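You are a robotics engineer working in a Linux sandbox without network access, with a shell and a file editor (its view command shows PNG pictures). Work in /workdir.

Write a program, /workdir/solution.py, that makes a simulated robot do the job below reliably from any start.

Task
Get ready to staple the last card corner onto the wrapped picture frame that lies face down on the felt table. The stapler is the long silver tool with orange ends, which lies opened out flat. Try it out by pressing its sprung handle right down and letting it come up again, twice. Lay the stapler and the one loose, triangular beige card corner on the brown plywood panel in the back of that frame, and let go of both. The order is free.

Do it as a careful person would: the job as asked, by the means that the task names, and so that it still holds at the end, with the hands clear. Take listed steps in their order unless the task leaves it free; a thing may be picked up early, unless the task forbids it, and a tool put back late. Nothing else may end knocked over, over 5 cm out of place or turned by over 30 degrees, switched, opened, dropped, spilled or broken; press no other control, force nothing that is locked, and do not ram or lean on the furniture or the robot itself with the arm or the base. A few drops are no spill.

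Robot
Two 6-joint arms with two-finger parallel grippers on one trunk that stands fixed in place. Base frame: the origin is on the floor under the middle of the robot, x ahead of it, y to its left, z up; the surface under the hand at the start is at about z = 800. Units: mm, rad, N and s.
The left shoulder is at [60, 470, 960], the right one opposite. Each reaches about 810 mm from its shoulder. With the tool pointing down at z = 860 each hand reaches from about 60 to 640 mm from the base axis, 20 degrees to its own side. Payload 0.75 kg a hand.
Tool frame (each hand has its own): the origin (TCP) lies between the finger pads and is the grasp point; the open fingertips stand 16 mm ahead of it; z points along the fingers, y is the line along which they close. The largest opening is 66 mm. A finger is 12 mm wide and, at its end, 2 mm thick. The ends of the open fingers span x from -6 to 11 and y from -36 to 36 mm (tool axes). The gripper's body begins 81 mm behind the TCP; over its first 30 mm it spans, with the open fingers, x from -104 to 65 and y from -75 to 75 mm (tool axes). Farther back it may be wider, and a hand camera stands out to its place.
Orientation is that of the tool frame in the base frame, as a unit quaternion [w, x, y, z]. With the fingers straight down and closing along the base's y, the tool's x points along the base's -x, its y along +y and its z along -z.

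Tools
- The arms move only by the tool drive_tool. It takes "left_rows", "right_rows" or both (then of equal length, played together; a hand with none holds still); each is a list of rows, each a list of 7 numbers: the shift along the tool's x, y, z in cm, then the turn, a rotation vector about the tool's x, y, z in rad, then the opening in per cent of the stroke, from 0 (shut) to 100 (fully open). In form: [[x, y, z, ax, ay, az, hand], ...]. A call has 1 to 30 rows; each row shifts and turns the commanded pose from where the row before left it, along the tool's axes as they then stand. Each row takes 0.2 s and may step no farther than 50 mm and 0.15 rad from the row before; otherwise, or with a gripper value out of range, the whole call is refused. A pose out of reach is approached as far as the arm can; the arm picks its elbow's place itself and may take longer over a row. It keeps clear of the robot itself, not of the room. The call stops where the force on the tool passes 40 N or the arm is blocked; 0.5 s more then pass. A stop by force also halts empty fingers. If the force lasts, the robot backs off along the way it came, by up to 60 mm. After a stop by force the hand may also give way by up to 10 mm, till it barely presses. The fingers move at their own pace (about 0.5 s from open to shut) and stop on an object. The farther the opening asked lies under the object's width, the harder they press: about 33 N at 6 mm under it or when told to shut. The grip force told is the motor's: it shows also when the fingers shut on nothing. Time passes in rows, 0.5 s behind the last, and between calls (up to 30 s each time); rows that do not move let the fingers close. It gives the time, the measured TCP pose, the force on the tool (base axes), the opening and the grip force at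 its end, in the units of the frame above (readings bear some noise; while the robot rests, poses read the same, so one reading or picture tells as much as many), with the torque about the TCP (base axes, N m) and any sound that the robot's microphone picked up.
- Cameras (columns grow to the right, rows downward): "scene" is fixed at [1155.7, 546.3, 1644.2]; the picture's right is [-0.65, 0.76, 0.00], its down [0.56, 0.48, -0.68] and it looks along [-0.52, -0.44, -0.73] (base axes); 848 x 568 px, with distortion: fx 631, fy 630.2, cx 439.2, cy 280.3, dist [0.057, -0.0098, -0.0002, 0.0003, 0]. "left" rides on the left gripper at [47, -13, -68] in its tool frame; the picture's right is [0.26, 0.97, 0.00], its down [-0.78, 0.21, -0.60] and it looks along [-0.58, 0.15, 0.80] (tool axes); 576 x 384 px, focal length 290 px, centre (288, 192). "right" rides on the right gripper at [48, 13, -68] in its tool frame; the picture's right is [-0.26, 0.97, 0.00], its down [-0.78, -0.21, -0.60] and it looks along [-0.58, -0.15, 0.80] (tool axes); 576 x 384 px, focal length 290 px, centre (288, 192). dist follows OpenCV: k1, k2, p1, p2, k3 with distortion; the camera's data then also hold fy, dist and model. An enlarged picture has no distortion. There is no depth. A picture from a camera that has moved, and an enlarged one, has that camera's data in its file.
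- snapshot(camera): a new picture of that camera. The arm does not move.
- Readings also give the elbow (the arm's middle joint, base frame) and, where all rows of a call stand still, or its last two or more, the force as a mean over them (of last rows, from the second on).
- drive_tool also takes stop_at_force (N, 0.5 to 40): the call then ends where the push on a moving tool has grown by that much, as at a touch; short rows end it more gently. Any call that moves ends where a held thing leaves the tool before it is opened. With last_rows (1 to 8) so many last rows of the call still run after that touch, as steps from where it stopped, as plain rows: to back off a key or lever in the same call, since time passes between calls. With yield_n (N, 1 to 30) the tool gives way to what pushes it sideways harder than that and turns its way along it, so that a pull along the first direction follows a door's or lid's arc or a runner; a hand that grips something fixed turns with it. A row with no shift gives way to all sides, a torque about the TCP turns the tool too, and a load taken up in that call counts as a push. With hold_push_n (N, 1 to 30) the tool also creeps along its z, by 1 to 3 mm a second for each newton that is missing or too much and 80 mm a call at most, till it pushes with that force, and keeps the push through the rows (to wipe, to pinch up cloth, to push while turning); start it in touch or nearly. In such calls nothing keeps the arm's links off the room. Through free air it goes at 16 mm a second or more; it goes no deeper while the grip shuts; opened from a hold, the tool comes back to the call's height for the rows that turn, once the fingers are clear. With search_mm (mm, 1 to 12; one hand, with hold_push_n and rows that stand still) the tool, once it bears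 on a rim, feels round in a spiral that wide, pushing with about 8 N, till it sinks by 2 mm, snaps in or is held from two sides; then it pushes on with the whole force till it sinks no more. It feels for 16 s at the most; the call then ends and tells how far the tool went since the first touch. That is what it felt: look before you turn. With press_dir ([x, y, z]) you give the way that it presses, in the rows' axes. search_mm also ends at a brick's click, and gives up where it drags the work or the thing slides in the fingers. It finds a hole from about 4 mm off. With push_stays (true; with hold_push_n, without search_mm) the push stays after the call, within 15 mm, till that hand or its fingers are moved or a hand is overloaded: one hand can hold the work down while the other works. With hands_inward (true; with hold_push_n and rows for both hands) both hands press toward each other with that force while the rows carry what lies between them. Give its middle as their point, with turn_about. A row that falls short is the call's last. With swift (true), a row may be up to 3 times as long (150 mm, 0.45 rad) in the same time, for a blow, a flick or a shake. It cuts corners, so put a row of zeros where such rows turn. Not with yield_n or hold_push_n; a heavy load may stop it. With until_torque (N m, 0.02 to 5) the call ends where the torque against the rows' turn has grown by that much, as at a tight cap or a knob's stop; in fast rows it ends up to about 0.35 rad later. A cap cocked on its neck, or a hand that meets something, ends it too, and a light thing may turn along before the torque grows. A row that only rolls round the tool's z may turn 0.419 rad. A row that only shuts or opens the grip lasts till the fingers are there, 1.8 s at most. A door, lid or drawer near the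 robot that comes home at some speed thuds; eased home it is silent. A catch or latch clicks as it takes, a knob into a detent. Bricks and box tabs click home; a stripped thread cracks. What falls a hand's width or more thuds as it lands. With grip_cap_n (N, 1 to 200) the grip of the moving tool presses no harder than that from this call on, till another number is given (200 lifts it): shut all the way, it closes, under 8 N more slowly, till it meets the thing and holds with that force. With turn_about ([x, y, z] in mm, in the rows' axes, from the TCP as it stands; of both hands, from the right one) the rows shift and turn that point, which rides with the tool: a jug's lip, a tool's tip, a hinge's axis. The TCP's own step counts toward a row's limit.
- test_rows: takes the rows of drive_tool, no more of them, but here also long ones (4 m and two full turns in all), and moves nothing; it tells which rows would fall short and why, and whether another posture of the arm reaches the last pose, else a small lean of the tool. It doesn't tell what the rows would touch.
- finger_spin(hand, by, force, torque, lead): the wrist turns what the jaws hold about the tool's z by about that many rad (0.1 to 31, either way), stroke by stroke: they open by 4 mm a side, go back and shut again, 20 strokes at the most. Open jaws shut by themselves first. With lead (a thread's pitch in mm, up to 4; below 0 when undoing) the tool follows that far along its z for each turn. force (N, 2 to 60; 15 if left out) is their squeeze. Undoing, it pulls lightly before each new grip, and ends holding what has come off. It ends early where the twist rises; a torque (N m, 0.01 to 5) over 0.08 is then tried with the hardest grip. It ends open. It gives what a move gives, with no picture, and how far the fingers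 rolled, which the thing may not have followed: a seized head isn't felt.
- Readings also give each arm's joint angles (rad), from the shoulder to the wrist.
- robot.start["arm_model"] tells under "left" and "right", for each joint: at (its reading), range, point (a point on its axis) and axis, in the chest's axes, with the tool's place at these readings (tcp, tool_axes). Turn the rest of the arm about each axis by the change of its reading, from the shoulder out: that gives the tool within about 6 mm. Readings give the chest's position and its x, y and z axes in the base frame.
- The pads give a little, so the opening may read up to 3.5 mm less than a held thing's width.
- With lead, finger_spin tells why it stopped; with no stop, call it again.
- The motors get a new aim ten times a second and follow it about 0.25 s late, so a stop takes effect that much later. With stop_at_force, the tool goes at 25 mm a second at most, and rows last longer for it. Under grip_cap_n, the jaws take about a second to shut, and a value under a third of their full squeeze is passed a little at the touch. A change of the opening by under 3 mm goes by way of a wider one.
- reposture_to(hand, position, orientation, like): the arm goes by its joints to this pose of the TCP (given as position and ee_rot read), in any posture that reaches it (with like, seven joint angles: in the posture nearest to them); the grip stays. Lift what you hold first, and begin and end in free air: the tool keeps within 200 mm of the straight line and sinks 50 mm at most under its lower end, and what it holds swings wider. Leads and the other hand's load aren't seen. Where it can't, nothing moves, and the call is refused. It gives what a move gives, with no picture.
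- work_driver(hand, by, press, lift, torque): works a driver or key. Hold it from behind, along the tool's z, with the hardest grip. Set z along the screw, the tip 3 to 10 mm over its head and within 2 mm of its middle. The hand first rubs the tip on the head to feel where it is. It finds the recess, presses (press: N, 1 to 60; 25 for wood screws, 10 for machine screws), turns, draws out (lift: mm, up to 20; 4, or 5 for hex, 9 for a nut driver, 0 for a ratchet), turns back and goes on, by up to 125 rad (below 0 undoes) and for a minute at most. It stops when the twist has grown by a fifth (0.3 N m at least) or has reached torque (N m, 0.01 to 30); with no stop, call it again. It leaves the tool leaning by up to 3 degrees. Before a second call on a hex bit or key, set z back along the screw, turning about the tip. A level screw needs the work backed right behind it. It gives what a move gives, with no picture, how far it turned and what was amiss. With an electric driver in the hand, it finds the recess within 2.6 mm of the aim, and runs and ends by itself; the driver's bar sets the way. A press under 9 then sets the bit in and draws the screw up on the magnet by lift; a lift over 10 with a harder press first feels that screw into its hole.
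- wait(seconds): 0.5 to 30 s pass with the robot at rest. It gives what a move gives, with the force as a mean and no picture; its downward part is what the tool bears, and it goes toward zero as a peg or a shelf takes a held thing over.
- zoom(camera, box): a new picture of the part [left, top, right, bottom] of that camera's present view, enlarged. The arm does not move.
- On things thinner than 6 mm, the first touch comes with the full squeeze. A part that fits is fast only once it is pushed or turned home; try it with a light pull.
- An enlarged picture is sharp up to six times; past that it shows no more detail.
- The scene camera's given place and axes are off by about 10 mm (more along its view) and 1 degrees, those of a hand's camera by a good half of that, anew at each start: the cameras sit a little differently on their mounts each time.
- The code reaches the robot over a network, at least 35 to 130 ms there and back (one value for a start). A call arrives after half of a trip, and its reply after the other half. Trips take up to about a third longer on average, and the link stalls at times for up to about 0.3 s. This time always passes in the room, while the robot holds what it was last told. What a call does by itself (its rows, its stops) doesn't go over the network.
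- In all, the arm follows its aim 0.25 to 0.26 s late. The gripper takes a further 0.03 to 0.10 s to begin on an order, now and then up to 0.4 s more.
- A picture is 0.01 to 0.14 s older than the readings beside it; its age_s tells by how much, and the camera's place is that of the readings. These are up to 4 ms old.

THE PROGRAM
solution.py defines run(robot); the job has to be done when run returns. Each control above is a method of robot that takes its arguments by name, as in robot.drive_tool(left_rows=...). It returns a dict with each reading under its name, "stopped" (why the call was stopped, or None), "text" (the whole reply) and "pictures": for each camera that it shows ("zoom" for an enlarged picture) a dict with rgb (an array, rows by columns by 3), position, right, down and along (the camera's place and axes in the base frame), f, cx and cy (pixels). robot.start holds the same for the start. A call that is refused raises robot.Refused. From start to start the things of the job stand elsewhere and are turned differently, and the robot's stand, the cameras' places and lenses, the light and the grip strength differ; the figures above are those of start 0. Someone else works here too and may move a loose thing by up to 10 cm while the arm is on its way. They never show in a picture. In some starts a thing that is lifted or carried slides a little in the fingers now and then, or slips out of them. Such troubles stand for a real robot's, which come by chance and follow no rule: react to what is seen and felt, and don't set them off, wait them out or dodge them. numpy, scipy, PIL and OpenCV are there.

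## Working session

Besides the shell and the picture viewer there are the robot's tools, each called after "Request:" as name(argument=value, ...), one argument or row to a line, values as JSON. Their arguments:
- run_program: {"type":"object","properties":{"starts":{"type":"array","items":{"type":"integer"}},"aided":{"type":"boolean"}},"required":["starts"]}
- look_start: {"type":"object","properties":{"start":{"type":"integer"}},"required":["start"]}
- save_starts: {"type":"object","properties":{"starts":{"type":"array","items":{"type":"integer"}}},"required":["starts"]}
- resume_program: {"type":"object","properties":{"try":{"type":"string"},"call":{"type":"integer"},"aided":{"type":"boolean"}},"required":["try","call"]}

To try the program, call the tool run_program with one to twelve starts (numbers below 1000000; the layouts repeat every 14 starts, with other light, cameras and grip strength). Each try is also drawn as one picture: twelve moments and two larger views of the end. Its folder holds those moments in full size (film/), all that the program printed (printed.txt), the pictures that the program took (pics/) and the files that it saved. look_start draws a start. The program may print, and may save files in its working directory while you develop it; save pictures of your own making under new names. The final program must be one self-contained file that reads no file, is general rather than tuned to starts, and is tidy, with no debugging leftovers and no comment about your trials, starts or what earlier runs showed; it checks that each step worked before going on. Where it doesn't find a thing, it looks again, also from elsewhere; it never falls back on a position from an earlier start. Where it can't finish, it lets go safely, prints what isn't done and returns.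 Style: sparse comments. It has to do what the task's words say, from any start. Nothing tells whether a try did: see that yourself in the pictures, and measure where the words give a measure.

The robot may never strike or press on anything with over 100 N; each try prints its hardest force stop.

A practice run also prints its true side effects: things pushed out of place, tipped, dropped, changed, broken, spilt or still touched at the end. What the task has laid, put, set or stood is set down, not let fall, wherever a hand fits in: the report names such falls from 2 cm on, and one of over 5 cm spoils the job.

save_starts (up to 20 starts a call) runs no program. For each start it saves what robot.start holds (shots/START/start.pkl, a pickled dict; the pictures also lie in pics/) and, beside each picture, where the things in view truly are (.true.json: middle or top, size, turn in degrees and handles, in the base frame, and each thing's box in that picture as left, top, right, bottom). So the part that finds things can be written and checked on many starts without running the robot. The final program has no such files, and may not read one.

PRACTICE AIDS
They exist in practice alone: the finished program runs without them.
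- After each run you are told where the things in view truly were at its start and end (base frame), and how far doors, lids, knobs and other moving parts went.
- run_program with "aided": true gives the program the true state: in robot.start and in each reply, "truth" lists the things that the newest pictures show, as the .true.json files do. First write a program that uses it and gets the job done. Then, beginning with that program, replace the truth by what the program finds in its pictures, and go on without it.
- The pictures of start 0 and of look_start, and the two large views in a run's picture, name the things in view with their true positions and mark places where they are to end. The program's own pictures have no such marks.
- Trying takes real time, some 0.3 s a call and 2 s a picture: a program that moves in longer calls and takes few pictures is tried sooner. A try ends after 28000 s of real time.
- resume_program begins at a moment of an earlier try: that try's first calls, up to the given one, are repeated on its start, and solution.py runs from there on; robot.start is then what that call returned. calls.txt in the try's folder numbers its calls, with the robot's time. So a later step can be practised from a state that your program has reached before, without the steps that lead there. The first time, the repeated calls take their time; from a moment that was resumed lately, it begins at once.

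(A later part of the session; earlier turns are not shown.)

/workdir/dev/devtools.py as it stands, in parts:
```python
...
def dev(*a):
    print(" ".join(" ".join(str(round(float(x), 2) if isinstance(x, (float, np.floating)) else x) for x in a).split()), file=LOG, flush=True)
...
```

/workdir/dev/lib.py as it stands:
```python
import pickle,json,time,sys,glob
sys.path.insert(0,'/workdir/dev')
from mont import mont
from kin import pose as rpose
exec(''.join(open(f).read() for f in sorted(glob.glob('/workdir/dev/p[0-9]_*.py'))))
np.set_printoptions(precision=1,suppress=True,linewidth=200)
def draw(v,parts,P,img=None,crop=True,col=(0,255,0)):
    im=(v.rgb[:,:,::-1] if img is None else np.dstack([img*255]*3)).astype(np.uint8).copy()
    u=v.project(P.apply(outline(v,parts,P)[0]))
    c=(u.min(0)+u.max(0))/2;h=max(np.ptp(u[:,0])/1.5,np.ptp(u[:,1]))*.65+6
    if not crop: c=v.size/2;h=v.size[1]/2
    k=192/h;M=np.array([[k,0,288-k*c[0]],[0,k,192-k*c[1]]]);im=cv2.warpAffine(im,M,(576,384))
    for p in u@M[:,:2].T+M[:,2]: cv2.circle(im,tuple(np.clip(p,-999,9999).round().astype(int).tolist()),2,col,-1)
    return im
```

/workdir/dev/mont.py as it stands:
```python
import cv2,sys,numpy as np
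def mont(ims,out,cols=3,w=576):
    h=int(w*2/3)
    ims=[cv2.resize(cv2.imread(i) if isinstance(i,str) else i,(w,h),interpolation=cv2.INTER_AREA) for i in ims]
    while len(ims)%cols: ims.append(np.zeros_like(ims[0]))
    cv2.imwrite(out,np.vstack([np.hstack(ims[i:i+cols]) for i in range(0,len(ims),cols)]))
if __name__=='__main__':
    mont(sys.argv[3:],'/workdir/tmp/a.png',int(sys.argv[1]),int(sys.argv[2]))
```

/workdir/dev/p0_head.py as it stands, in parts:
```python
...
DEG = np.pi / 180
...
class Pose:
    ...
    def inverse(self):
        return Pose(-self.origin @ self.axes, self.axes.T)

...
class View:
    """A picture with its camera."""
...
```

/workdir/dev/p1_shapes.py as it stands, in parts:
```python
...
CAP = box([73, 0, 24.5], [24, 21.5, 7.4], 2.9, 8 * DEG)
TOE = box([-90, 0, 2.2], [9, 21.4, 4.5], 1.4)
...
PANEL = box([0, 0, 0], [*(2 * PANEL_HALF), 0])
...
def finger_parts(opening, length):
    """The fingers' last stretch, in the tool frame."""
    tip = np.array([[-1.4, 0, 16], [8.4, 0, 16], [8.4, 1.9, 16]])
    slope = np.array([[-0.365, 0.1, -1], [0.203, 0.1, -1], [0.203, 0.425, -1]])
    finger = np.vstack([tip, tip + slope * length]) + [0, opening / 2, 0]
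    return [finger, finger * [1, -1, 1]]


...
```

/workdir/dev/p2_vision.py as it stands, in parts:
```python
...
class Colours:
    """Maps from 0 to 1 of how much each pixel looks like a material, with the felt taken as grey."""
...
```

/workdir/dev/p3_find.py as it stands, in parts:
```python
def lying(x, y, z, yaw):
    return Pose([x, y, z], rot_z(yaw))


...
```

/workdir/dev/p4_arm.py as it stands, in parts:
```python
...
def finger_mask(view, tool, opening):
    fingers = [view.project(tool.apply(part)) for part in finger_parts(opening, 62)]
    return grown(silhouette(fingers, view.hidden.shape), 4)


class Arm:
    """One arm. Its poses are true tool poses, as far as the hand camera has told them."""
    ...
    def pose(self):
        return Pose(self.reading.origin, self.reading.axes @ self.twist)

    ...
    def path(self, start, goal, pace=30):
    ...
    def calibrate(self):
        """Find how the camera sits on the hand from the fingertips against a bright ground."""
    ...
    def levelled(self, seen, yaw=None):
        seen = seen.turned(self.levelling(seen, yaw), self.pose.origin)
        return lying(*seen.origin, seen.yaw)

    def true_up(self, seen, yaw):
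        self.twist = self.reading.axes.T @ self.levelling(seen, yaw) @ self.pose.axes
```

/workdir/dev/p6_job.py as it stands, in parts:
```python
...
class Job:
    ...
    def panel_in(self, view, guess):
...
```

```bash
cd /workdir; cat > dev/show.sh <<'EOF'
#!/bin/bash
for d in "$@"; do echo "== $d"; grep -v '^follow\|^nudge' /workdir/runs/$d/dev.txt | sed 's/array//g' | cut -c1-${W:-170}; done
EOF
chmod +x dev/show.sh; dev/show.sh 008_start0 008_start7
```

```text
== 008_start0
scene panel 0.61 0.9 [843.6 283.3 819.6] 16.99
calib 0.88 [ 0.6 -4.4 -4.2]
panel 0.8 0.75 [848.3 286. 817.9] 14.68
panel found [860.8 289. 839. ] 16.89 [ 1.6 -4.4 -2.6]
panel 0.86 0.84 [871.5 299.1 837.1] 18.76
panel again [871. 294.3 837.9] 18.76
recognise card corner [(([339.8, 149.3, 809.4]), 175, 0.97, 1.0)]
recognise stapler [(([434. , -15.9, 805.9]), -164, 0.81, 1.0)]
recognise stapler [(([466.6, -5.7, 808.8]), -165, 1.0, 1.0)]
inspect left stapler [462.7 -6.6 804.2] -164.9
recognise stapler [(([466.2, -5.1, 806.8]), -165, 0.99, 1.0)]
inspect left stapler [463.1 -5.7 804.1] -164.96
TRUE stapler [457. -12. 800.] -163.0 tilt 0 base 0.0
confirm stapler 0.54 0.9 [-0.7 -0.4 1. ] 1.47
TROUBLE the stapler is not where it was
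TRUE stapler [457. -12. 800.] -163.0 tilt 0 base 0.0
TRUE card corner [358.3 148. 800. ] 174.0 tilt 0
recognise stapler [(([466.4, -4.8, 807.5]), -165, 0.97, 1.0)]
inspect left stapler [462.9 -5.5 804.3] -165.11
TRUE stapler [457. -12. 800.] -163.0 tilt 0 base 0.0
confirm stapler 0.54 0.95 [-0.1 -0.9 1. ] 1.46
TROUBLE the stapler is not where it was
TRUE stapler [457. -12. 800.] -163.0 tilt 0 base 0.0
TRUE card corner [358.3 148. 800. ] 174.0 tilt 0
recognise stapler [(([466. , -5. , 807.2]), -165, 0.93, 1.0)]
inspect left stapler [462.6 -5.8 804.1] -165.23
TRUE stapler [457. -12. 800.] -163.0 tilt 0 base 0.0
confirm stapler 0.39 0.93 [ 0.4 -2. -1.1] 2.6
TROUBLE the stapler is not where it was
TRUE stapler [457. -12. 800.] -163.0 tilt 0 base 0.0
TRUE card corner [358.3 148. 800. ] 174.0 tilt 0
recognise stapler [(([466.1, -4.5, 807.3]), -165, 0.97, 1.0)]
inspect left stapler [462.9 -5.2 804.5] -165.22
TRUE stapler [457. -12. 800.] -163.0 tilt 0 base 0.0
confirm stapler 0.57 1.0 [ 0.3 -1.1 1.2] 1.49
stroke 6.71 [21.] [-13.8 21.3 7.6] [ 3.4 -8.9 -21. ]
TROUBLE the stapler's handle did not go right down
TRUE stapler [458. -14. 800.] -163.0 tilt 0 base 0.0
TRUE card corner [358.3 148. 800. ] 174.0 tilt 0
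recognise stapler [(([467. , -6.5, 807.5]), -165, 0.98, 1.0)]
inspect left stapler [463.7 -7.3 804.3] -164.8
TRUE stapler [458. -14. 800.] -163.0 tilt 0 base 0.0
confirm stapler 0.47 0.91 [ 0. -0.5 0.5] 0.75
TROUBLE the stapler is not where it was
TRUE stapler [458. -14. 800.] -163.0 tilt 0 base 0.0
TRUE card corner [358.3 148. 800. ] 174.0 tilt 0
recognise stapler [(([467.3, -6.8, 807.4]), -165, 0.97, 1.0)]
inspect left stapler [463.9 -7.7 804.4] -164.68
TRUE stapler [458. -14. 800.] -163.0 tilt 0 base 0.0
confirm stapler 0.53 0.91 [-0.2 -0. 1. ] 1.32
TROUBLE the stapler is not where it was
TRUE stapler [458. -14. 800.] -163.0 tilt 0 base 0.0
TRUE card corner [358.3 148. 800. ] 174.0 tilt 0
recognise stapler [(([467.3, -6.3, 807.4]), -165, 0.97, 1.0)]
inspect left stapler [464.2 -7.1 804.7] -164.85
TRUE stapler [458. -14. 800.] -163.0 tilt 0 base 0.0
confirm stapler 0.57 0.96 [-0.1 -0.8 0.7] 1.18
stroke 7.66 [19.4] [-7.4 10.6 9. ] [ 1.1 -2.9 -19.4]
TROUBLE the stapler's handle did not go right down
TRUE stapler [458. -14. 800.] -163.0 tilt 0 base -0.0
TRUE card corner [358.3 148. 800. ] 174.0 tilt 0
recognise stapler [(([467.6, -6.7, 807.1]), -165, 0.97, 1.0)]
inspect left stapler [464.4 -7.6 804.4] -164.69
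TRUE stapler [458. -14. 800.] -163.0 tilt 0 base -0.0
confirm stapler 0.42 0.88 [-0.2 -1.3 0.4] 2.01
TROUBLE the stapler is not where it was
TRUE stapler [458. -14. 800.] -163.0 tilt 0 base -0.0
TRUE card corner [358.3 148. 800. ] 174.0 tilt 0
recognise stapler [(([467.3, -6.8, 807.3]), -165, 0.97, 1.0)]
inspect left stapler [464. -7.5 804.3] -164.61
TRUE stapler [458. -14. 800.] -163.0 tilt 0 base -0.0
confirm stapler 0.53 0.87 [-0.4 -1.2 0.9] 1.83
TROUBLE the stapler is not where it was
TRUE stapler [458. -14. 800.] -163.0 tilt 0 base -0.0
TRUE card corner [358.3 148. 800. ] 174.0 tilt 0
recognise stapler [(([467.2, -7.1, 807.4]), -165, 0.97, 1.0)]
inspect left stapler [463.9 -7.8 804.2] -164.59
TRUE stapler [458. -14. 800.] -163.0 tilt 0 base -0.0
confirm stapler 0.55 0.92 [-0.3 -0.2 0.8] 1.21
stroke 7.15 [19.2] [-12.7 18.8 6.5] [ 1.4 -3.9 -19.2]
TROUBLE the stapler's handle did not go right down
TRUE stapler [459. -14. 800.] -162.0 tilt 0 base 0.0
TRUE card corner [358.3 148. 800. ] 174.0 tilt 0
recognise stapler [(([467.6, -7.3, 807.2]), -165, 0.98, 1.0)]
inspect left stapler [464.3 -8.1 804.3] -164.55
TRUE stapler [459. -14. 800.] -162.0 tilt 0 base 0.0
confirm stapler 0.5 0.89 [-0.2 -0.1 0.7] 0.96
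TROUBLE the stapler is not where it was
TRUE stapler [459. -14. 800.] -162.0 tilt 0 base 0.0
TRUE card corner [358.3 148. 800. ] 174.0 tilt 0
recognise stapler [(([467.7, -7.1, 807.6]), -165, 0.94, 1.0)]
inspect left stapler [464.6 -7.9 804.7] -164.74
TRUE stapler [459. -14. 800.] -162.0 tilt 0 base 0.0
confirm stapler 0.56 0.94 [-0.1 -0.4 0.8] 1.25
stroke 4.89 [19.8] [-0.4 0.1 9.5] [ 1.6 -5.5 -19.8]
TROUBLE the stapler's handle did not go right down
TRUE stapler [459. -14. 800.] -162.0 tilt 0 base -0.0
TRUE card corner [358.3 148. 800. ] 174.0 tilt 0
recognise stapler [(([468.5, -7.1, 807.4]), -164, 0.95, 1.0)]
inspect left stapler [465.2 -8. 804.5] -164.49
TRUE stapler [459. -14. 800.] -162.0 tilt 0 base -0.0
confirm stapler 0.57 0.99 [-0.3 -0.4 0.8] 1.01
stroke 4.78 [19.8] [-2.2 2. 9.9] [ 2.5 -7. -19.8]
TROUBLE the stapler's handle did not go right down
TRUE stapler [461. -16. 800.] -162.0 tilt 0 base 0.0
TRUE card corner [358.3 148. 800. ] 174.0 tilt 0
recognise stapler [(([469.8, -8.2, 807.3]), -164, 0.97, 1.0)]
inspect left stapler [466.6 -9.1 804.6] -164.17
TRUE stapler [461. -16. 800.] -162.0 tilt 0 base 0.0
confirm stapler 0.4 0.87 [-0.4 -1.4 0. ] 2.06
TROUBLE the stapler is not where it was
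TRUE stapler [461. -16. 800.] -162.0 tilt 0 base 0.0
TRUE card corner [358.3 148. 800. ] 174.0 tilt 0
recognise stapler [(([469.9, -8.2, 807.5]), -164, 0.98, 1.0)]
inspect left stapler [466.6 -9. 804.6] -164.02
TRUE stapler [461. -16. 800.] -162.0 tilt 0 base 0.0
confirm stapler 0.56 0.93 [-0.3 -1.4 0.7] 1.6
stroke 5.49 [20.2] [-13.7 22.2 7.6] [ 0.5 -4.8 -20.2]
TROUBLE the stapler's handle did not go right down
TRUE stapler [461. -16. 800.] -162.0 tilt 0 base 0.0
TRUE card corner [358.3 148. 800. ] 174.0 tilt 0
recognise stapler [(([470.3, -8.3, 807. ]), -164, 0.96, 1.0)]
inspect left stapler [467.3 -9.1 804.5] -163.96
TRUE stapler [461. -16. 800.] -162.0 tilt 0 base 0.0
confirm stapler 0.55 0.95 [-0.6 -0.7 0.3] 0.97
stroke 5.93 [19.5] [-7.2 9.9 9.1] [ 1.9 -5.5 -19.5]
TROUBLE the stapler's handle did not go right down
TRUE stapler [461. -16. 800.] -162.0 tilt 0 base 0.0
TRUE card corner [358.3 148. 800. ] 174.0 tilt 0
== 008_start7
scene panel 0.88 0.76 [837.9 279.3 819.1] 17.54
calib 0.94 [ 2.1 -6.4 2. ]
panel 0.84 0.76 [848.8 270.9 831.9] 13.29
panel found [859.3 291. 843.2] 17.52 [-1.2 -2.3 -4.1]
panel 0.86 0.84 [870.5 293.2 834.4] 17.75
panel again [868.2 288.5 832.1] 17.75
recognise card corner [(([330.9, -29.5, 798.1]), 91, 0.95, 1.0), (([212.7, 39.1, 801. ]), 90, 0.53, 0.76), (([212.3, -74.6, 801.6]), 90, 0.41, 0.93)]
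recognise stapler [(([422.7, 9.7, 791.4]), -33, 1.0, 1.0)]
recognise stapler [(([439.4, 1.9, 807.8]), -32, 0.99, 1.0)]
inspect left stapler [437.3 3. 805.2] -32.29
TRUE stapler [432. 2. 800.] -32.0 tilt 0 base 0.0
confirm stapler 1.0 0.5 [-1.7 -1.7 -2.5] 2.91
stroke 2.46 [28.7] [-12.5 14. 6.8] [-11.9 4.1 -28.7]
TROUBLE the stapler's handle did not go right down
TRUE stapler [455. 63. 800.] 7.0 tilt 0 base 0.0
TRUE card corner [342. -33.9 800. ] 91.0 tilt 0
recognise stapler []
recognise stapler [(([583.5, 98.9, 799.9]), -159, 0.67, 0.68), (([446. , 72.6, 790. ]), 7, 1.0, 1.0)]
recognise stapler [(([465.6, 63.9, 805.2]), 6, 1.0, 1.0)]
inspect left stapler [463.8 63.5 804.6] 6.04
TRUE stapler [455. 63. 800.] 7.0 tilt 0 base 0.0
confirm stapler 0.69 0.43 [-3.4 0.5 -1.7] 3.42
stroke 6.3 [11.8 12. ] [-1.5 1.7 13.6] [ -2.2 6.8 -12. ]
confirm stapler 1.0 0.44 [-2.5 0.2 -1.4] 2.56
stroke 6.32 [10.6 10.7] [-5.8 4.9 16.2] [ -1.6 2.8 -10.7]
confirm stapler 1.0 0.36 [2. 0.3 0.1] 2.07
recognise stapler [(([467.8, 64.6, 804.4]), 6, 0.99, 1.0)]
inspect left stapler [466.2 64.4 803.9] 6.43
TRUE stapler [457. 63. 800.] 7.0 tilt 0 base 0.0
recognise stapler [(([462.4, 67.6, 807.9]), 7, 1.0, 1.0)]
inspect left stapler [460.8 67.2 806.4] 6.95
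transfer left stapler [35. 0. 21.5] 10.0 to [478.5 71.6 800. ] 76.0
confirm stapler 1.0 0.5 [-1.6 -1.6 -1.3] 1.99
down [-0. -1.4 -1.2] [-1.9 2.2 -3.3]
gripped stapler 15.6 [-0. -1.5 -1. ]
TRUE lifted [493.5 70.9 860. ] 15.6 stapler [456. 66. 835.] 6.0 tilt 1 base 0.1
TRUE carried [486.8 105.1 862.2] 15.6 stapler [477. 69. 837.] 76.0 tilt 1 base 0.2
lower 825.0 3.7 [-4.3 3.4 3.1]
TRUE put stapler [480. 66. 800.] 75.0 tilt 0 base 0.0
recognise stapler [(([485.8, 69.3, 803.8]), 76, 1.0, 1.0)]
inspect left stapler [484.6 68.2 802.8] 75.94
TRUE stapler [480. 66. 800.] 75.0 tilt 0 base 0.0
recognise stapler [(([483.1, 64.3, 804.1]), 76, 1.0, 1.0)]
inspect left stapler [483.3 66. 803.1] 76.29
transfer left stapler [35. 0. 21.5] 37.0 to [775. 356.3 832.1] -162.65
confirm stapler 0.79 0.96 [-2.7 -0.9 -1.2] 3.46
down [ 1. -0.1 -0.4] [-6.3 4.4 0.4]
gripped stapler 15.6 [ 1.9 -0.4 -0.4]
TRUE lifted [488.9 99.8 859.1] 15.6 stapler [481. 66. 836.] 75.0 tilt 1 base 0.0
TRUE carried [742. 344.5 860.7] 15.6 stapler [776. 355. 836.] -164.0 tilt 2 base 0.2
lower 845.5 5.1 [33.5 -9.2 0.1]
lower 845.2 0.3 [23. -6.4 1.6]
TRUE put stapler [778. 354. 821.] -164.0 tilt 0 base 0.0
recognise card corner [(([347.4, -35.1, 802.2]), 91, 0.97, 1.0), (([ 552.9, -179.4, 801.5]), 38, 0.38, 0.97), (([333.1, -62. , 800.2]), -44, 0.35, 1.0)]
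inspect left card corner [346.7 -34.7 801.9] 91.28
TRUE card corner [342. -33.9 800. ] 91.0 tilt 0
recognise card corner [(([346.6, -36.9, 801.9]), 91, 0.98, 1.0), (([318.5, -52.4, 797.9]), -45, 0.56, 1.0), (([ 234. , -407.4, 805.2]), 90, 0.38, 0.65)]
inspect left card corner [346. -36.1 801.5] 91.19
transfer left card corner [ 0. 20.5 21.5] 37.0 to [740. 278.9 832.1] 152.35
confirm card corner 0.85 0.97 [-3.8 0.1 -1. ] 4.28
down [-0.8 -0.2 -1.6] [ 3.4 -3.3 -1.6]
gripped card corner 39.1 [-0.3 -0.4 -1.1]
TRUE lifted [320.7 -35.3 861. ] 39.1 card corner [343. -33. 841.] 90.0 tilt 2
TRUE carried [731.6 260. 859.8] 38.2 card corner [741.5 280.6 840. ] 150.0 tilt 1
text ['stopped in row 4 (left hand): the force on the tool passed its limit at 40 N (the readings are from after the stop); the commanded pose is now the measured one']
TROUBLE the left arm was stopped: stopped in row 4 (left hand): the force on the tool passed its limit at 40 N (the readings are from after the stop); the commanded pose 
TRUE stapler [778. 354. 821.] -164.0 tilt 0 base 0.0
TRUE card corner [739.5 280.6 838. ] 150.0 tilt 0
lower 863.7 -5.9 [-5. 0.9 -2.9]
recognise card corner [(([603.2, 389.8, 802.3]), 63, 0.94, 1.0)]
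recognise card corner [(([ 697.6, -116.6, 800.9]), 28, 0.34, 1.0), (([673. , -87.2, 799.1]), -153, 0.36, 1.0), (([ 533.4, -153.4, 799.6]), 180, 0.4, 0.82)]
recognise card corner [(([ 697.4, -116.7, 801. ]), 28, 0.35, 1.0), (([672.9, -87.2, 799.1]), -153, 0.37, 1.0), (([ 695.5, -193.8, 800.1]), 172, 0.41, 0.87)]
recognise card corner [(([197.6, 46.9, 801.6]), 45, 0.49, 1.0), (([212.5, -52.1, 799.5]), 90, 0.41, 0.93)]
recognise card corner [(([ 528.9, -184.3, 800.3]), 1, 0.37, 1.0), (([ 515.5, -155.5, 800.3]), 136, 0.32, 1.0), (([ 535.8, -155.2, 800.4]), -134, 0.33, 1.0)]
recognise card corner [(([197.6, 46.8, 801.7]), 45, 0.48, 1.0), (([212.5, -36.1, 801.7]), 90, 0.38, 1.0)]
recognise card corner [(([ 563. , -172.3, 798.6]), 11, 0.36, 1.0), (([ 746.6, -105.7, 798.4]), 26, 0.41, 1.0), (([ 585.4, -154.1, 802.7]), 178, 0.37, 1.0)]
recognise card corner [(([ 565.7, -148.2, 800.7]), -178, 0.48, 1.0), (([ 553.3, -163.2, 800.5]), -1, 0.47, 1.0), (([737.8, -98.5, 800. ]), 27, 0.48, 1.0)]
recognise card corner [(([739.2, -72.7, 803.2]), -155, 0.4, 1.0), (([761. , -87.4, 805.3]), -4, 0.28, 1.0), (([ 852.3, -241.5, 800.8]), -72, 0.41, 1.0)]
recognise card corner [(([607.6, 392.6, 807.7]), 63, 0.91, 1.0), (([580.4, 396.4, 801.2]), -73, 0.55, 1.0)]
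recognise card corner [(([ 578.8, -164.4, 800.6]), -166, 0.49, 1.0), (([ 564. , -184.7, 799.3]), -1, 0.42, 1.0), (([ 599.9, -165.7, 802.8]), 179, 0.38, 1.0)]
recognise card corner [(([ 573.6, -156.9, 800.8]), 180, 0.47, 1.0), (([ 557.3, -179.9, 800.1]), -1, 0.47, 1.0), (([ 586.6, -158.8, 798.6]), 180, 0.44, 1.0)]
recognise card corner [(([607.4, 397.2, 806.4]), 62, 0.78, 1.0), (([581.6, 397.5, 800.8]), -73, 0.53, 1.0)]
recognise card corner [(([607.2, 395.8, 803.4]), 63, 0.84, 1.0)]
TROUBLE the card corner is nowhere to be seen
TRUE stapler [778. 354. 821.] -164.0 tilt 0 base 0.0
TRUE card corner [741.5 280.6 822. ] 150.0 tilt 0
recognise card corner [(([ 697.9, -116.4, 800.8]), 28, 0.35, 1.0), (([672.7, -87.4, 799.3]), -153, 0.37, 1.0), (([ 533.3, -153.2, 799.3]), 180, 0.42, 0.85)]
recognise card corner [(([ 697.3, -116.7, 801. ]), 28, 0.35, 1.0), (([ 695.7, -193.7, 799.9]), 172, 0.42, 0.87), (([ 535.3, -175.2, 799.6]), -52, 0.32, 0.61)]
recognise card corner [(([197.6, 46.8, 801.7]), 45, 0.51, 1.0), (([212.5, -53.8, 798.9]), 90, 0.39, 0.99)]
recognise card corner [(([ 529. , -184.3, 800.3]), 1, 0.38, 1.0), (([ 515.3, -155.5, 800.3]), 136, 0.33, 1.0), (([ 535.9, -155.2, 800.4]), -134, 0.33, 1.0)]
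recognise card corner [(([197.6, 46.9, 801.6]), 45, 0.5, 1.0), (([212.5, -36.5, 801.6]), 90, 0.38, 1.0)]
recognise card corner [(([ 571. , -152.5, 799.7]), -167, 0.39, 1.0), (([762.9, -89.4, 802.5]), -155, 0.41, 1.0), (([ 557.3, -167.8, 799.1]), -1, 0.42, 1.0)]
recognise card corner [(([ 562.1, -147.6, 801.1]), 179, 0.47, 1.0), (([ 738.2, -100.2, 799.5]), 27, 0.47, 1.0), (([ 553.1, -164. , 800.3]), -1, 0.47, 1.0)]
recognise card corner [(([740. , -74.3, 803. ]), -156, 0.41, 1.0), (([756.1, -85.1, 792.9]), 20, 0.38, 1.0), (([ 892.1, -265.6, 797.7]), 79, 0.42, 1.0)]
recognise card corner [(([608.2, 392.5, 808.3]), 63, 0.91, 1.0), (([580.9, 396.3, 802.1]), -73, 0.56, 1.0)]
recognise card corner [(([ 579.5, -164.5, 800.9]), -168, 0.47, 1.0), (([ 564.1, -184.5, 799.5]), -1, 0.38, 1.0), (([ 607.3, -192.5, 797.8]), 63, 0.33, 1.0)]
recognise card corner [(([ 573.5, -156.6, 800.6]), 179, 0.47, 1.0), (([ 554.6, -178.3, 801.2]), -1, 0.45, 1.0), (([ 586.2, -158.7, 798.4]), 180, 0.46, 1.0)]
recognise card corner [(([608.8, 397.2, 805.3]), 63, 0.82, 1.0), (([582.3, 397.4, 800.3]), -73, 0.57, 1.0)]
recognise card corner [(([607.5, 395.8, 803.6]), 62, 0.82, 1.0)]
recognise card corner [(([ 697.6, -116.6, 800.9]), 28, 0.35, 1.0), (([673. , -87.1, 799.1]), -153, 0.36, 1.0), (([ 533.5, -153.3, 799.5]), 180, 0.41, 0.82)]
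recognise card corner [(([ 697.4, -116.7, 801. ]), 28, 0.35, 1.0), (([672.9, -87.2, 799.1]), -153, 0.35, 1.0), (([ 695.5, -193.8, 800.1]), 172, 0.42, 0.87)]
recognise card corner [(([197.6, 46.8, 801.7]), 45, 0.5, 1.0), (([212.5, -52.6, 799.3]), 90, 0.41, 0.93)]
recognise card corner [(([ 529. , -184.3, 800.3]), 1, 0.37, 1.0), (([ 515.5, -155.5, 800.3]), 136, 0.32, 1.0), (([ 535.9, -155.3, 800.5]), -134, 0.33, 1.0)]
recognise card corner [(([197.6, 46.9, 801.6]), 45, 0.48, 1.0), (([212.5, -33. , 801.6]), 90, 0.38, 1.0)]
< truncated lines 236-386 >
... 1.0)]
recognise card corner [(([607.6, 397.2, 806.4]), 62, 0.78, 1.0), (([581.6, 397.6, 801. ]), -73, 0.53, 1.0)]
recognise card corner [(([607.4, 395.7, 803.7]), 62, 0.82, 1.0)]
TROUBLE the card corner is nowhere to be seen
TRUE stapler [778. 354. 821.] -164.0 tilt 0 base 0.0
TRUE card corner [741.5 280.6 822. ] 150.0 tilt 0
recognise card corner [(([ 697.6, -116.6, 800.9]), 28, 0.34, 1.0), (([673. , -87.2, 799.1]), -153, 0.36, 1.0), (([ 533.2, -153.3, 799.4]), 180, 0.42, 0.82)]
recognise card corner [(([ 697.4, -116.7, 801. ]), 28, 0.35, 1.0), (([672.9, -87.2, 799.1]), -153, 0.37, 1.0), (([ 695.6, -193.7, 800. ]), 172, 0.43, 0.87)]
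recognise card corner [(([197.6, 46.8, 801.7]), 45, 0.5, 1.0), (([212.5, -53.7, 798.9]), 90, 0.39, 0.99)]
recognise card corner [(([ 529. , -184.3, 800.3]), 1, 0.37, 1.0), (([ 515.3, -155.5, 800.4]), 136, 0.33, 1.0), (([ 535.9, -155.2, 800.4]), -134, 0.33, 1.0)]
recognise card corner [(([197.6, 46.8, 801.7]), 45, 0.47, 1.0), (([212.5, -32.9, 801.6]), 90, 0.38, 1.0)]
recognise card corner [(([ 570.2, -153.5, 800.2]), -170, 0.43, 1.0), (([ 585.9, -155.1, 802.3]), 179, 0.39, 1.0), (([ 554.6, -168.8, 798.5]), -1, 0.41, 1.0)]
recognise card corner [(([ 566.4, -148.1, 801. ]), -178, 0.47, 1.0), (([ 551.4, -164.5, 800.1]), -1, 0.43, 1.0), (([ 737.8, -101.5, 799.1]), 26, 0.48, 1.0)]
recognise card corner [(([736.1, -70. , 804.3]), -156, 0.4, 1.0), (([761.8, -86.9, 805.3]), -4, 0.31, 1.0), (([ 851.9, -241.3, 800.6]), -72, 0.39, 1.0)]
recognise card corner [(([608.1, 393.1, 808. ]), 63, 0.9, 1.0), (([580.6, 396.8, 802. ]), -73, 0.55, 1.0)]
recognise card corner [(([ 583.5, -166.4, 799.7]), -166, 0.47, 1.0), (([ 566. , -183.7, 800.1]), -1, 0.41, 1.0), (([ 615.8, -581.4, 801.7]), -169, 0.47, 1.0)]
recognise card corner [(([ 576. , -155.9, 801.5]), 179, 0.5, 1.0), (([ 558.5, -179.5, 800.5]), -1, 0.47, 1.0), (([ 586.1, -158.9, 798.4]), 180, 0.45, 1.0)]
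recognise card corner [(([606.8, 397. , 806.1]), 62, 0.77, 1.0), (([581. , 397.3, 800.5]), -73, 0.54, 1.0)]
recognise card corner [(([606.5, 395.9, 803.3]), 62, 0.85, 1.0)]
recognise card corner [(([ 698.2, -116.2, 800.6]), 28, 0.36, 1.0), (([686.1, -89.4, 799. ]), -106, 0.35, 1.0), (([ 533.1, -153.3, 799.5]), 180, 0.41, 0.85)]
recognise card corner [(([ 697.5, -116.6, 800.9]), 28, 0.35, 1.0), (([ 695.4, -193.8, 800.2]), 172, 0.42, 0.87), (([ 535.3, -175.3, 799.5]), -52, 0.31, 0.62)]
recognise card corner [(([197.6, 46.8, 801.7]), 45, 0.51, 1.0), (([212.5, -55.5, 799.5]), 90, 0.4, 0.94)]
recognise card corner [(([ 528.9, -184.3, 800.4]), 1, 0.37, 1.0), (([ 515.4, -155.5, 800.4]), 136, 0.33, 1.0), (([ 535.9, -155.2, 800.4]), -134, 0.33, 1.0)]
recognise card corner [(([197.6, 46.9, 801.6]), 45, 0.48, 1.0), (([212.5, -32.7, 801.7]), 90, 0.38, 1.0)]
recognise card corner [(([ 570.4, -153.8, 800.2]), -169, 0.4, 1.0), (([763.1, -89.9, 803.1]), -156, 0.41, 1.0), (([ 555.6, -168.6, 799.4]), -1, 0.41, 1.0)]
recognise card corner [(([ 562.8, -147.5, 800.7]), 178, 0.48, 1.0), (([ 553.4, -163.2, 800.2]), -1, 0.46, 1.0), (([ 737.3, -100.2, 799.8]), 26, 0.47, 1.0)]
recognise card corner [(([739.2, -73. , 802.8]), -155, 0.4, 1.0), (([761.7, -87.8, 805.4]), -5, 0.34, 1.0), (([ 887.1, -260.7, 798.6]), 78, 0.43, 1.0)]
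recognise card corner [(([607.8, 392.8, 808.2]), 63, 0.92, 1.0), (([580.5, 396.6, 801.7]), -73, 0.55, 1.0)]
recognise card corner [(([ 582.7, -167.1, 799.6]), -167, 0.45, 1.0), (([ 563.1, -185.2, 799.3]), -2, 0.38, 1.0), (([ 607.8, -193.2, 798.2]), 63, 0.32, 1.0)]
recognise card corner [(([ 572.8, -157.4, 800.6]), 179, 0.5, 1.0), (([ 557.1, -179.7, 800.7]), -1, 0.44, 1.0), (([ 587.8, -159.1, 798.6]), -180, 0.45, 1.0)]
recognise card corner [(([608.6, 397.1, 806.6]), 63, 0.78, 1.0), (([582.5, 397.4, 801.3]), -73, 0.53, 1.0)]
recognise card corner [(([607.5, 396.1, 803. ]), 62, 0.82, 1.0)]
TROUBLE the card corner is nowhere to be seen
TRUE stapler [778. 354. 821.] -164.0 tilt 0 base 0.0
TRUE card corner [741.5 280.6 822. ] 150.0 tilt 0
recognise card corner [(([ 698.1, -116.3, 800.6]), 28, 0.36, 1.0), (([672.7, -87.4, 799.3]), -153, 0.37, 1.0), (([ 533.2, -153.3, 799.5]), 179, 0.42, 0.85)]
recognise card corner [(([ 697.5, -116.6, 800.8]), 28, 0.35, 1.0), (([672.9, -87.2, 799.1]), -153, 0.36, 1.0), (([ 695.5, -193.8, 800.1]), 172, 0.42, 0.87)]
recognise card corner [(([197.6, 46.8, 801.7]), 45, 0.49, 1.0), (([212.5, -55.7, 799.4]), 90, 0.4, 0.93)]
recognise card corner [(([ 529. , -184.3, 800.3]), 1, 0.37, 1.0), (([ 515.5, -155.5, 800.3]), 136, 0.32, 1.0), (([ 535.8, -155.2, 800.4]), -134, 0.33, 1.0)]
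recognise card corner [(([197.6, 46.9, 801.6]), 45, 0.48, 1.0), (([212.5, -37.1, 801.3]), 90, 0.38, 1.0)]
recognise card corner [(([ 572.1, -152.5, 800.4]), -167, 0.39, 1.0), (([763.6, -89.3, 803. ]), -155, 0.41, 1.0), (([ 555.6, -168.3, 799.1]), -1, 0.4, 1.0)]
recognise card corner [(([ 557.8, -164.1, 800.7]), -2, 0.49, 1.0), (([ 737.4, -102.6, 799.1]), 27, 0.48, 1.0), (([ 579.6, -149.5, 800.4]), 178, 0.38, 1.0)]
recognise card corner [(([736.3, -70. , 804.2]), -156, 0.41, 1.0), (([752.5, -79. , 794.7]), 10, 0.33, 1.0), (([ 851.3, -241.3, 800.2]), -72, 0.4, 1.0)]
recognise card corner [(([608. , 392.7, 808. ]), 63, 0.91, 1.0), (([580.4, 396.5, 802. ]), -73, 0.56, 1.0)]
recognise card corner [(([ 579.4, -163.9, 800.6]), -167, 0.5, 1.0), (([ 615.3, -582. , 800.9]), -168, 0.44, 1.0), (([ 564.1, -184.2, 799.3]), -1, 0.42, 1.0)]
recognise card corner [(([ 574.9, -156. , 800.8]), 179, 0.5, 1.0), (([ 554.3, -178.1, 801. ]), -1, 0.45, 1.0), (([ 585.3, -158.5, 798.2]), 180, 0.46, 1.0)]
recognise card corner [(([607.3, 397.7, 806.7]), 63, 0.77, 1.0), (([581.6, 397.9, 800.9]), -73, 0.53, 1.0)]
recognise card corner [(([607.1, 395.8, 803.5]), 63, 0.82, 1.0)]
recognise card corner [(([ 697.5, -116.7, 801. ]), 28, 0.34, 1.0), (([673. , -87.2, 799.1]), -153, 0.36, 1.0), (([ 533.3, -153.3, 799.5]), 179, 0.4, 0.82)]
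recognise card corner [(([ 697.4, -116.7, 801. ]), 28, 0.35, 1.0), (([672.9, -87.2, 799.1]), -153, 0.36, 1.0), (([ 695.5, -193.8, 800.1]), 172, 0.42, 0.87)]
recognise card corner [(([197.6, 46.8, 801.7]), 45, 0.51, 1.0), (([212.5, -55.7, 799.4]), 90, 0.4, 0.94)]
recognise card corner [(([ 529. , -184.3, 800.3]), 1, 0.37, 1.0), (([ 515.4, -155.5, 800.3]), 136, 0.32, 1.0), (([ 535.8, -155.2, 800.4]), -134, 0.34, 1.0)]
recognise card corner [(([197.6, 46.8, 801.6]), 45, 0.49, 1.0), (([212.5, -33.1, 801.5]), 90, 0.38, 1.0)]
recognise card corner [(([ 564.3, -170.1, 798.8]), 7, 0.47, 1.0), (([762.5, -89.6, 802.1]), -155, 0.42, 1.0), (([ 584.8, -154.5, 802.2]), 178, 0.37, 1.0)]
recognise card corner [(([ 561.5, -148.2, 800.8]), 179, 0.49, 1.0), (([ 552.1, -163.8, 800.2]), -1, 0.45, 1.0), (([737.5, -99.7, 799.7]), 27, 0.5, 1.0)]
recognise card corner [(([736.3, -69.1, 804. ]), -156, 0.4, 1.0), (([760.3, -79.5, 805.4]), 8, 0.25, 1.0), (([ 881.2, -252.7, 800.1]), 84, 0.47, 0.84)]
recognise card corner [(([608.1, 393.4, 807.4]), 63, 0.9, 1.0), (([580.2, 396.9, 802. ]), -73, 0.56, 1.0)]
recognise card corner [(([ 580. , -164.3, 800.7]), -167, 0.48, 1.0), (([ 564.3, -183.9, 799.5]), -1, 0.38, 1.0), (([ 604.9, -190.5, 799.1]), 63, 0.33, 1.0)]
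recognise card corner [(([ 575.1, -156.2, 801.2]), 180, 0.48, 1.0), (([ 586. , -159.1, 798.3]), 180, 0.46, 1.0), (([ 555. , -178.5, 801.1]), -1, 0.43, 1.0)]
recognise card corner [(([607.3, 397.2, 806.6]), 63, 0.8, 1.0), (([581.8, 397.3, 800.5]), -73, 0.57, 1.0)]
recognise card corner [(([607.7, 395.7, 803. ]), 63, 0.83, 1.0)]
TROUBLE the card corner is nowhere to be seen
TRUE stapler [778. 354. 821.] -164.0 tilt 0 base 0.0
TRUE card corner [741.5 280.6 822. ] 150.0 tilt 0
recognise card corner [(([ 697.8, -116.5, 800.8]), 28, 0.36, 1.0), (([673. , -87.2, 799.1]), -153, 0.36, 1.0), (([ 533.4, -153.2, 799.3]), 180, 0.41, 0.82)]
recognise card corner [(([ 697.3, -116.7, 801. ]), 28, 0.35, 1.0), (([686.1, -89.4, 798.9]), -106, 0.33, 1.0), (([ 695.5, -193.8, 800.1]), 172, 0.42, 0.87)]
recognise card corner [(([197.6, 46.8, 801.6]), 45, 0.49, 1.0), (([183.5, 48.9, 799.5]), -45, 0.51, 1.0), (([212.5, -51.7, 799.6]), 90, 0.39, 0.97)]
recognise card corner [(([ 528.9, -184.3, 800.4]), 1, 0.37, 1.0), (([ 515.3, -155.5, 800.4]), 136, 0.33, 1.0), (([ 535.9, -155.3, 800.5]), -134, 0.33, 1.0)]
recognise card corner [(([197.6, 46.8, 801.6]), 45, 0.49, 1.0), (([212.5, -36.6, 801.5]), 90, 0.38, 1.0)]
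recognise card corner [(([ 570.2, -153.3, 800.1]), -170, 0.43, 1.0), (([ 556. , -168.1, 798.7]), -1, 0.41, 1.0), (([759.5, -88.1, 803.2]), -155, 0.4, 1.0)]
recognise card corner [(([ 562.3, -147.9, 800.9]), 179, 0.48, 1.0), (([ 553.4, -163.6, 800.4]), -1, 0.47, 1.0), (([ 737.2, -100. , 799.7]), 26, 0.48, 1.0)]
recognise card corner [(([736. , -70.7, 804.5]), -156, 0.41, 1.0), (([743. , -77.3, 797.7]), 32, 0.44, 1.0), (([762.5, -87.1, 805.6]), -4, 0.25, 1.0)]
recognise card corner [(([608. , 393. , 808.2]), 63, 0.9, 1.0), (([580.8, 396.8, 801.7]), -73, 0.55, 1.0)]
recognise card corner [(([ 582.3, -167.7, 799.6]), -168, 0.47, 1.0), (([ 563.9, -184.8, 799.6]), -1, 0.4, 1.0), (([ 601.4, -167.2, 802. ]), 178, 0.38, 1.0)]
recognise card corner [(([ 574.1, -156.9, 800.9]), -180, 0.47, 1.0), (([ 558.3, -179.7, 800.6]), -1, 0.46, 1.0), (([ 587.5, -158.5, 799. ]), -180, 0.45, 1.0)]
recognise card corner [(([607.4, 397. , 806.6]), 62, 0.79, 1.0), (([581.5, 397.4, 801.1]), -73, 0.55, 1.0)]
recognise card corner [(([607.2, 396.2, 803.3]), 63, 0.83, 1.0)]
recognise card corner [(([ 697.5, -116.7, 800.9]), 28, 0.34, 1.0), (([673. , -87.2, 799.1]), -153, 0.37, 1.0), (([ 533.3, -153.3, 799.5]), 180, 0.41, 0.82)]
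recognise card corner [(([ 697.5, -116.6, 800.9]), 28, 0.36, 1.0), (([672.9, -87.2, 799.1]), -153, 0.36, 1.0), (([ 695.5, -193.8, 800.1]), 172, 0.41, 0.87)]
recognise card corner [(([197.6, 46.8, 801.7]), 45, 0.51, 1.0), (([212.5, -54.6, 798.6]), 90, 0.39, 0.98)]
recognise card corner [(([ 528.9, -184.3, 800.4]), 1, 0.37, 1.0), (([ 515.4, -155.5, 800.3]), 136, 0.33, 1.0), (([ 535.9, -155.3, 800.5]), -134, 0.33, 1.0)]
recognise card corner [(([197.6, 46.9, 801.6]), 45, 0.48, 1.0), (([212.5, -32.2, 802. ]), 90, 0.38, 1.0)]
recognise card corner [(([ 571.3, -153. , 800.1]), -168, 0.41, 1.0), (([ 557. , -167.9, 799.2]), -1, 0.41, 1.0), (([763. , -89.6, 802.8]), -156, 0.42, 1.0)]
recognise card corner [(([ 557.8, -164.2, 800.6]), -1, 0.49, 1.0), (([ 737.5, -100.3, 799.8]), 26, 0.49, 1.0), (([ 574.7, -150.2, 799.6]), 180, 0.46, 1.0)]
recognise card corner [(([735.7, -69.9, 803.4]), -156, 0.4, 1.0), (([ 879.5, -258.4, 799.5]), 86, 0.55, 0.76), (([ 851.1, -240.7, 799. ]), -72, 0.38, 1.0)]
recognise card corner [(([608.3, 392.8, 807.9]), 63, 0.91, 1.0), (([580.7, 396.5, 801.9]), -73, 0.56, 1.0)]
recognise card corner [(([ 580.1, -163.6, 800.7]), -167, 0.47, 1.0), (([ 615.1, -580.1, 801.5]), -167, 0.47, 1.0), (([ 566.2, -183.1, 799.9]), -1, 0.46, 1.0)]
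recognise card corner [(([ 573.6, -156.7, 800.6]), 180, 0.49, 1.0), (([ 554.8, -178.5, 801.2]), -1, 0.45, 1.0), (([ 586.9, -158.5, 798.6]), 180, 0.43, 1.0)]
recognise card corner [(([608.2, 397. , 806. ]), 62, 0.77, 1.0), (([582.3, 397.3, 800.5]), -73, 0.54, 1.0)]
recognise card corner [(([607.9, 395.6, 803. ]), 62, 0.84, 1.0)]
TROUBLE the card corner is nowhere to be seen
TRUE stapler [778. 354. 821.] -164.0 tilt 0 base 0.0
TRUE card corner [741.5 280.6 822. ] 150.0 tilt 0
recognise card corner [(([ 697.6, -116.6, 800.9]), 28, 0.34, 1.0), (([673. , -87.2, 799.1]), -153, 0.36, 1.0), (([ 529.1, -153.8, 800.4]), 180, 0.43, 0.8)]
recognise card corner [(([ 697.4, -116.7, 801. ]), 28, 0.35, 1.0), (([672.9, -87.2, 799.1]), -153, 0.36, 1.0), (([ 695.6, -193.7, 800. ]), 172, 0.43, 0.87)]
recognise card corner [(([197.6, 46.8, 801.7]), 45, 0.5, 1.0), (([212.5, -56.1, 799.3]), 90, 0.4, 0.94)]
recognise card corner [(([ 529. , -184.3, 800.2]), 1, 0.37, 1.0), (([ 515.4, -155.5, 800.4]), 136, 0.33, 1.0), (([ 535.9, -155.2, 800.4]), -134, 0.33, 1.0)]
recognise card corner [(([197.6, 46.8, 801.6]), 45, 0.48, 1.0), (([212.5, -36.4, 801.6]), 90, 0.38, 1.0)]
recognise card corner [(([ 570.5, -153.4, 800.1]), -170, 0.41, 1.0), (([ 558.1, -167.9, 799.2]), -1, 0.42, 1.0), (([762.6, -89.9, 802.2]), -156, 0.4, 1.0)]
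recognise card corner [(([ 562.4, -148.2, 801.3]), 179, 0.48, 1.0), (([ 556.1, -164.4, 800.2]), -1, 0.47, 1.0), (([ 740.5, -101.3, 798.8]), 26, 0.48, 1.0)]
recognise card corner [(([736. , -70.1, 804.2]), -156, 0.4, 1.0), (([751.1, -80.4, 794.4]), 20, 0.38, 1.0), (([ 885.6, -261.1, 798.5]), 86, 0.5, 0.84)]
recognise card corner [(([607.6, 393. , 807.9]), 63, 0.92, 1.0), (([580.1, 396.7, 801.8]), -73, 0.55, 1.0)]
recognise card corner [(([ 583.1, -166.8, 799.7]), -168, 0.47, 1.0), (([ 565.7, -184.1, 800. ]), -2, 0.41, 1.0), (([ 609.2, -191.6, 798.1]), 63, 0.34, 1.0)]
recognise card corner [(([ 574.9, -156. , 800.7]), 180, 0.45, 1.0), (([ 554. , -178.4, 800.7]), -1, 0.44, 1.0), (([ 586.9, -158.2, 798.2]), -180, 0.45, 1.0)]
recognise card corner [(([609.4, 397.2, 805.3]), 63, 0.78, 1.0), (([582.6, 397.6, 800.7]), -73, 0.56, 1.0)]
recognise card corner [(([607.4, 395.7, 803.3]), 63, 0.83, 1.0)]
recognise card corner [(([ 697.5, -116.7, 801. ]), 28, 0.34, 1.0), (([673. , -87.2, 799.2]), -153, 0.37, 1.0), (([ 533.3, -153.3, 799.5]), 180, 0.41, 0.82)]
recognise card corner [(([ 697.4, -116.7, 801. ]), 28, 0.35, 1.0), (([672.9, -87.2, 799.1]), -153, 0.37, 1.0), (([ 695.5, -193.8, 800.1]), 172, 0.42, 0.87)]
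recognise card corner [(([197.6, 46.9, 801.6]), 45, 0.5, 1.0), (([212.5, -55.4, 799.5]), 90, 0.4, 0.93)]
recognise card corner [(([ 528.9, -184.3, 800.3]), 1, 0.37, 1.0), (([ 515.4, -155.5, 800.4]), 136, 0.32, 1.0), (([ 535.8, -155.3, 800.5]), -134, 0.33, 1.0)]
recognise card corner [(([197.6, 46.8, 801.7]), 45, 0.48, 1.0), (([212.5, -32.8, 801.7]), 90, 0.38, 1.0)]
recognise card corner [(([ 568.3, -153.1, 800.9]), -171, 0.46, 1.0), (([760.2, -91.5, 801.7]), -155, 0.39, 1.0), (([ 744.1, -108.3, 798. ]), 25, 0.4, 1.0)]
recognise card corner [(([ 566. , -148.4, 800.9]), -179, 0.47, 1.0), (([ 552. , -164.2, 800.3]), -1, 0.46, 1.0), (([ 740.4, -100.5, 798.9]), 27, 0.5, 1.0)]
recognise card corner [(([736.8, -70.8, 803.8]), -156, 0.4, 1.0), (([752.1, -79.1, 794.8]), 10, 0.35, 1.0), (([ 851.5, -241.5, 800. ]), -71, 0.41, 1.0)]
recognise card corner [(([607.8, 393.1, 808. ]), 63, 0.91, 1.0), (([580.3, 396.8, 802.1]), -73, 0.57, 1.0)]
recognise card corner [(([ 582.6, -167.3, 799.8]), -168, 0.47, 1.0), (([ 563.4, -185.5, 799.8]), -1, 0.42, 1.0), (([ 600. , -168.5, 801.4]), 178, 0.38, 1.0)]
recognise card corner [(([ 574.3, -155.7, 800.8]), 180, 0.47, 1.0), (([ 555.6, -177.6, 801.2]), -1, 0.43, 1.0), (([ 587.4, -158. , 798.1]), 180, 0.43, 1.0)]
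recognise card corner [(([607.4, 397.2, 806.4]), 63, 0.79, 1.0), (([581.5, 397.6, 800.9]), -73, 0.57, 1.0)]
recognise card corner [(([607.3, 395.5, 803.3]), 63, 0.83, 1.0)]
TROUBLE the card corner is nowhere to be seen
TRUE stapler [778. 354. 821.] -164.0 tilt 0 base 0.0
TRUE card corner [741.5 280.6 822. ] 150.0 tilt 0
```

```bash
cd /workdir; sed -i 's/cut -c1-${W:-170}/cut -c1-${W:-150} | head -${N:-60}/; s/\^follow\\|^nudge/^follow\\|^recognise/' dev/show.sh; cat dev/show.sh; head -24 runs/008_start0/calls.txt | cut -c1-110; ls runs/008_start0/pics | head -40 | tr '\n' ' '; cat runs/008_start0/pics/$(ls runs/008_start0/pics | grep 'left.json' | sed -n 2p) | tr -d ' \n' | cut -c1-600; python3 dev/mont.py 3 520 $(ls runs/008_start0/pics/*left.png | sed -n 3,7p) $(ls runs/008_start7/pics/*left.png | sed -n 4p)
```

```text
#!/bin/bash
for d in "$@"; do echo "== $d"; grep -v '^follow\|^recognise' /workdir/runs/$d/dev.txt | sed 's/array//g' | cut -c1-${W:-150} | head -${N:-60}; done
1 2.0 s reposture_to
2 3.6 s reposture_to
3 3.7 s snapshot
4 8.2 s drive_tool
5 8.4 s snapshot
6 8.7 s snapshot
7 10.9 s drive_tool
8 11.0 s snapshot
9 13.8 s reposture_to
10 13.9 s snapshot
11 14.6 s zoom
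12 15.0 s snapshot
13 15.3 s zoom
14 19.2 s drive_tool
15 19.3 s snapshot
16 21.2 s drive_tool
17 21.3 s snapshot
18 21.5 s snapshot
19 24.2 s drive_tool
20 24.3 s snapshot
21 24.5 s snapshot
22 24.6 s snapshot
23 26.5 s drive_tool
24 28.7 s drive_tool
000_left.json 000_left.png 000_right.json 000_right.png 000_scene.json 000_scene.png 003_scene.json 003_scene.png 005_left.json 005_left.png 006_left.json 006_left.png 009_left.json 009_left.png 011_scene.json 011_scene.png 012_zoom.json 012_zoom.png 013_scene.json 013_scene.png 014_zoom.json 014_zoom.png 016_left.json 016_left.png 019_left.json 019_left.png 020_scene.json 020_scene.png 022_left.json 022_left.png 023_scene.json 023_scene.png 024_scene.json 024_scene.png 027_left.json 027_left.png 028_scene.json 028_scene.png 030_left.json 030_left.png {"position":[526.0,346.2,1037.6],"right":[-0.0236,0.9987,-0.0439],"down":[0.6895,0.0481,0.7227],"along":[0.7239,-0.0132,-0.6898],"f":289.6,"cx":288.0,"cy":192.0,"age_s":0.127}
```

View /workdir/tmp/a.png

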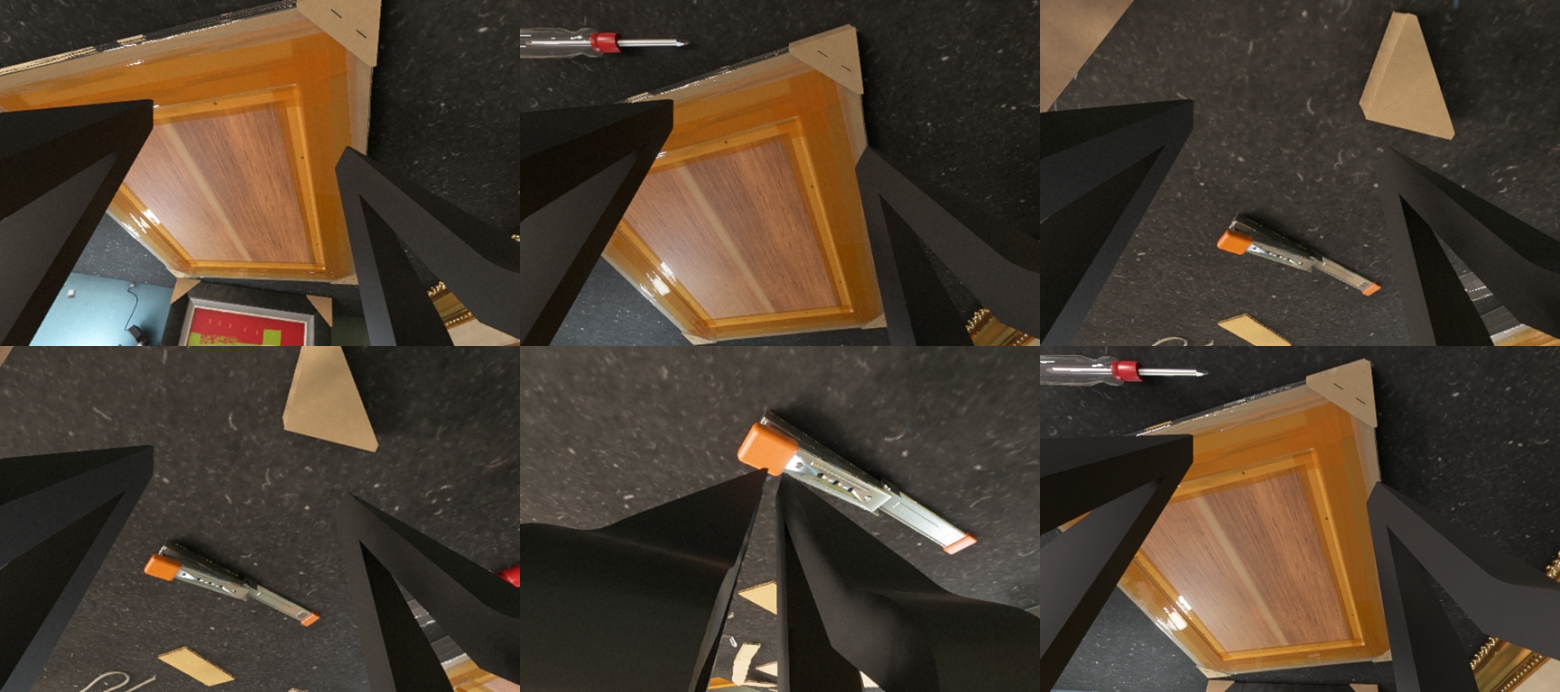

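```bash
cd /workdir; cat >> dev/lib.py <<'EOF'
def dev(*a): print(*a)
def load(path):
    d=json.load(open(path[:-4]+'.json')); d['rgb']=cv2.imread(path)[:,:,::-1]; return View(d)
class Rb:
    def __init__(s,k): s.start=pickle.load(open(f'/workdir/shots/{k}/start.pkl','rb'))
def hand(L,path,width=66):
    v=load(path); nominal=getattr(L,'nominal',None) or L.mount; L.nominal=nominal
    L.reading=v.pose@nominal.inverse(); L.width=width
    v.pose=L.pose@L.mount
    if L.calibrated: v.hidden=finger_mask(v,L.pose,width)
    L.view=lambda: v
    return v
EOF
cat > dev/t7.py <<'EOF'
from lib import *
L=Arm(Rb(0),'left'); D='/workdir/runs/008_start0/pics/'
ims=[]
v=hand(L,D+'005_left.png'); L.calibrate(); v=hand(L,D+'005_left.png')
ims.append(draw(v,finger_parts(66,30),L.pose,crop=False))
J=Job.__new__(Job); P0=lying(843.6,283.3,821,17*DEG)
P=J.panel_in(v,P0); ims.append(draw(v,[PANEL],P)); ims.append(draw(v,[PANEL],P,Colours(v).plywood))
F=L.levelled(P,P0.yaw); L.true_up(P,P0.yaw)
v=hand(L,D+'009_left.png'); P=J.panel_in(v,F); ims.append(draw(v,[PANEL],P))
v=hand(L,D+'019_left.png'); S=lying(466.2,-5.1,806.8,-165*DEG); ims.append(draw(v,[CAP,TOE],S))
v=hand(L,D+'022_left.png',5); S=lying(463.1,-5.7,804.1,-165*DEG); ims.append(draw(v,[CAP,TOE]+finger_parts(5,12)*0,S))
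mont(ims,'/workdir/tmp/a.png',3,520)
EOF
cd dev; python3 t7.py
```

```text
calib 0.88 [ 0.6 -4.4 -4.2]
panel 0.8444444444444444 0.75 [848.  286.3 818.5] 14.697463793592009
panel 0.86 0.8333333333333334 [869.9 299.3 834.4] 18.67563448931967
```

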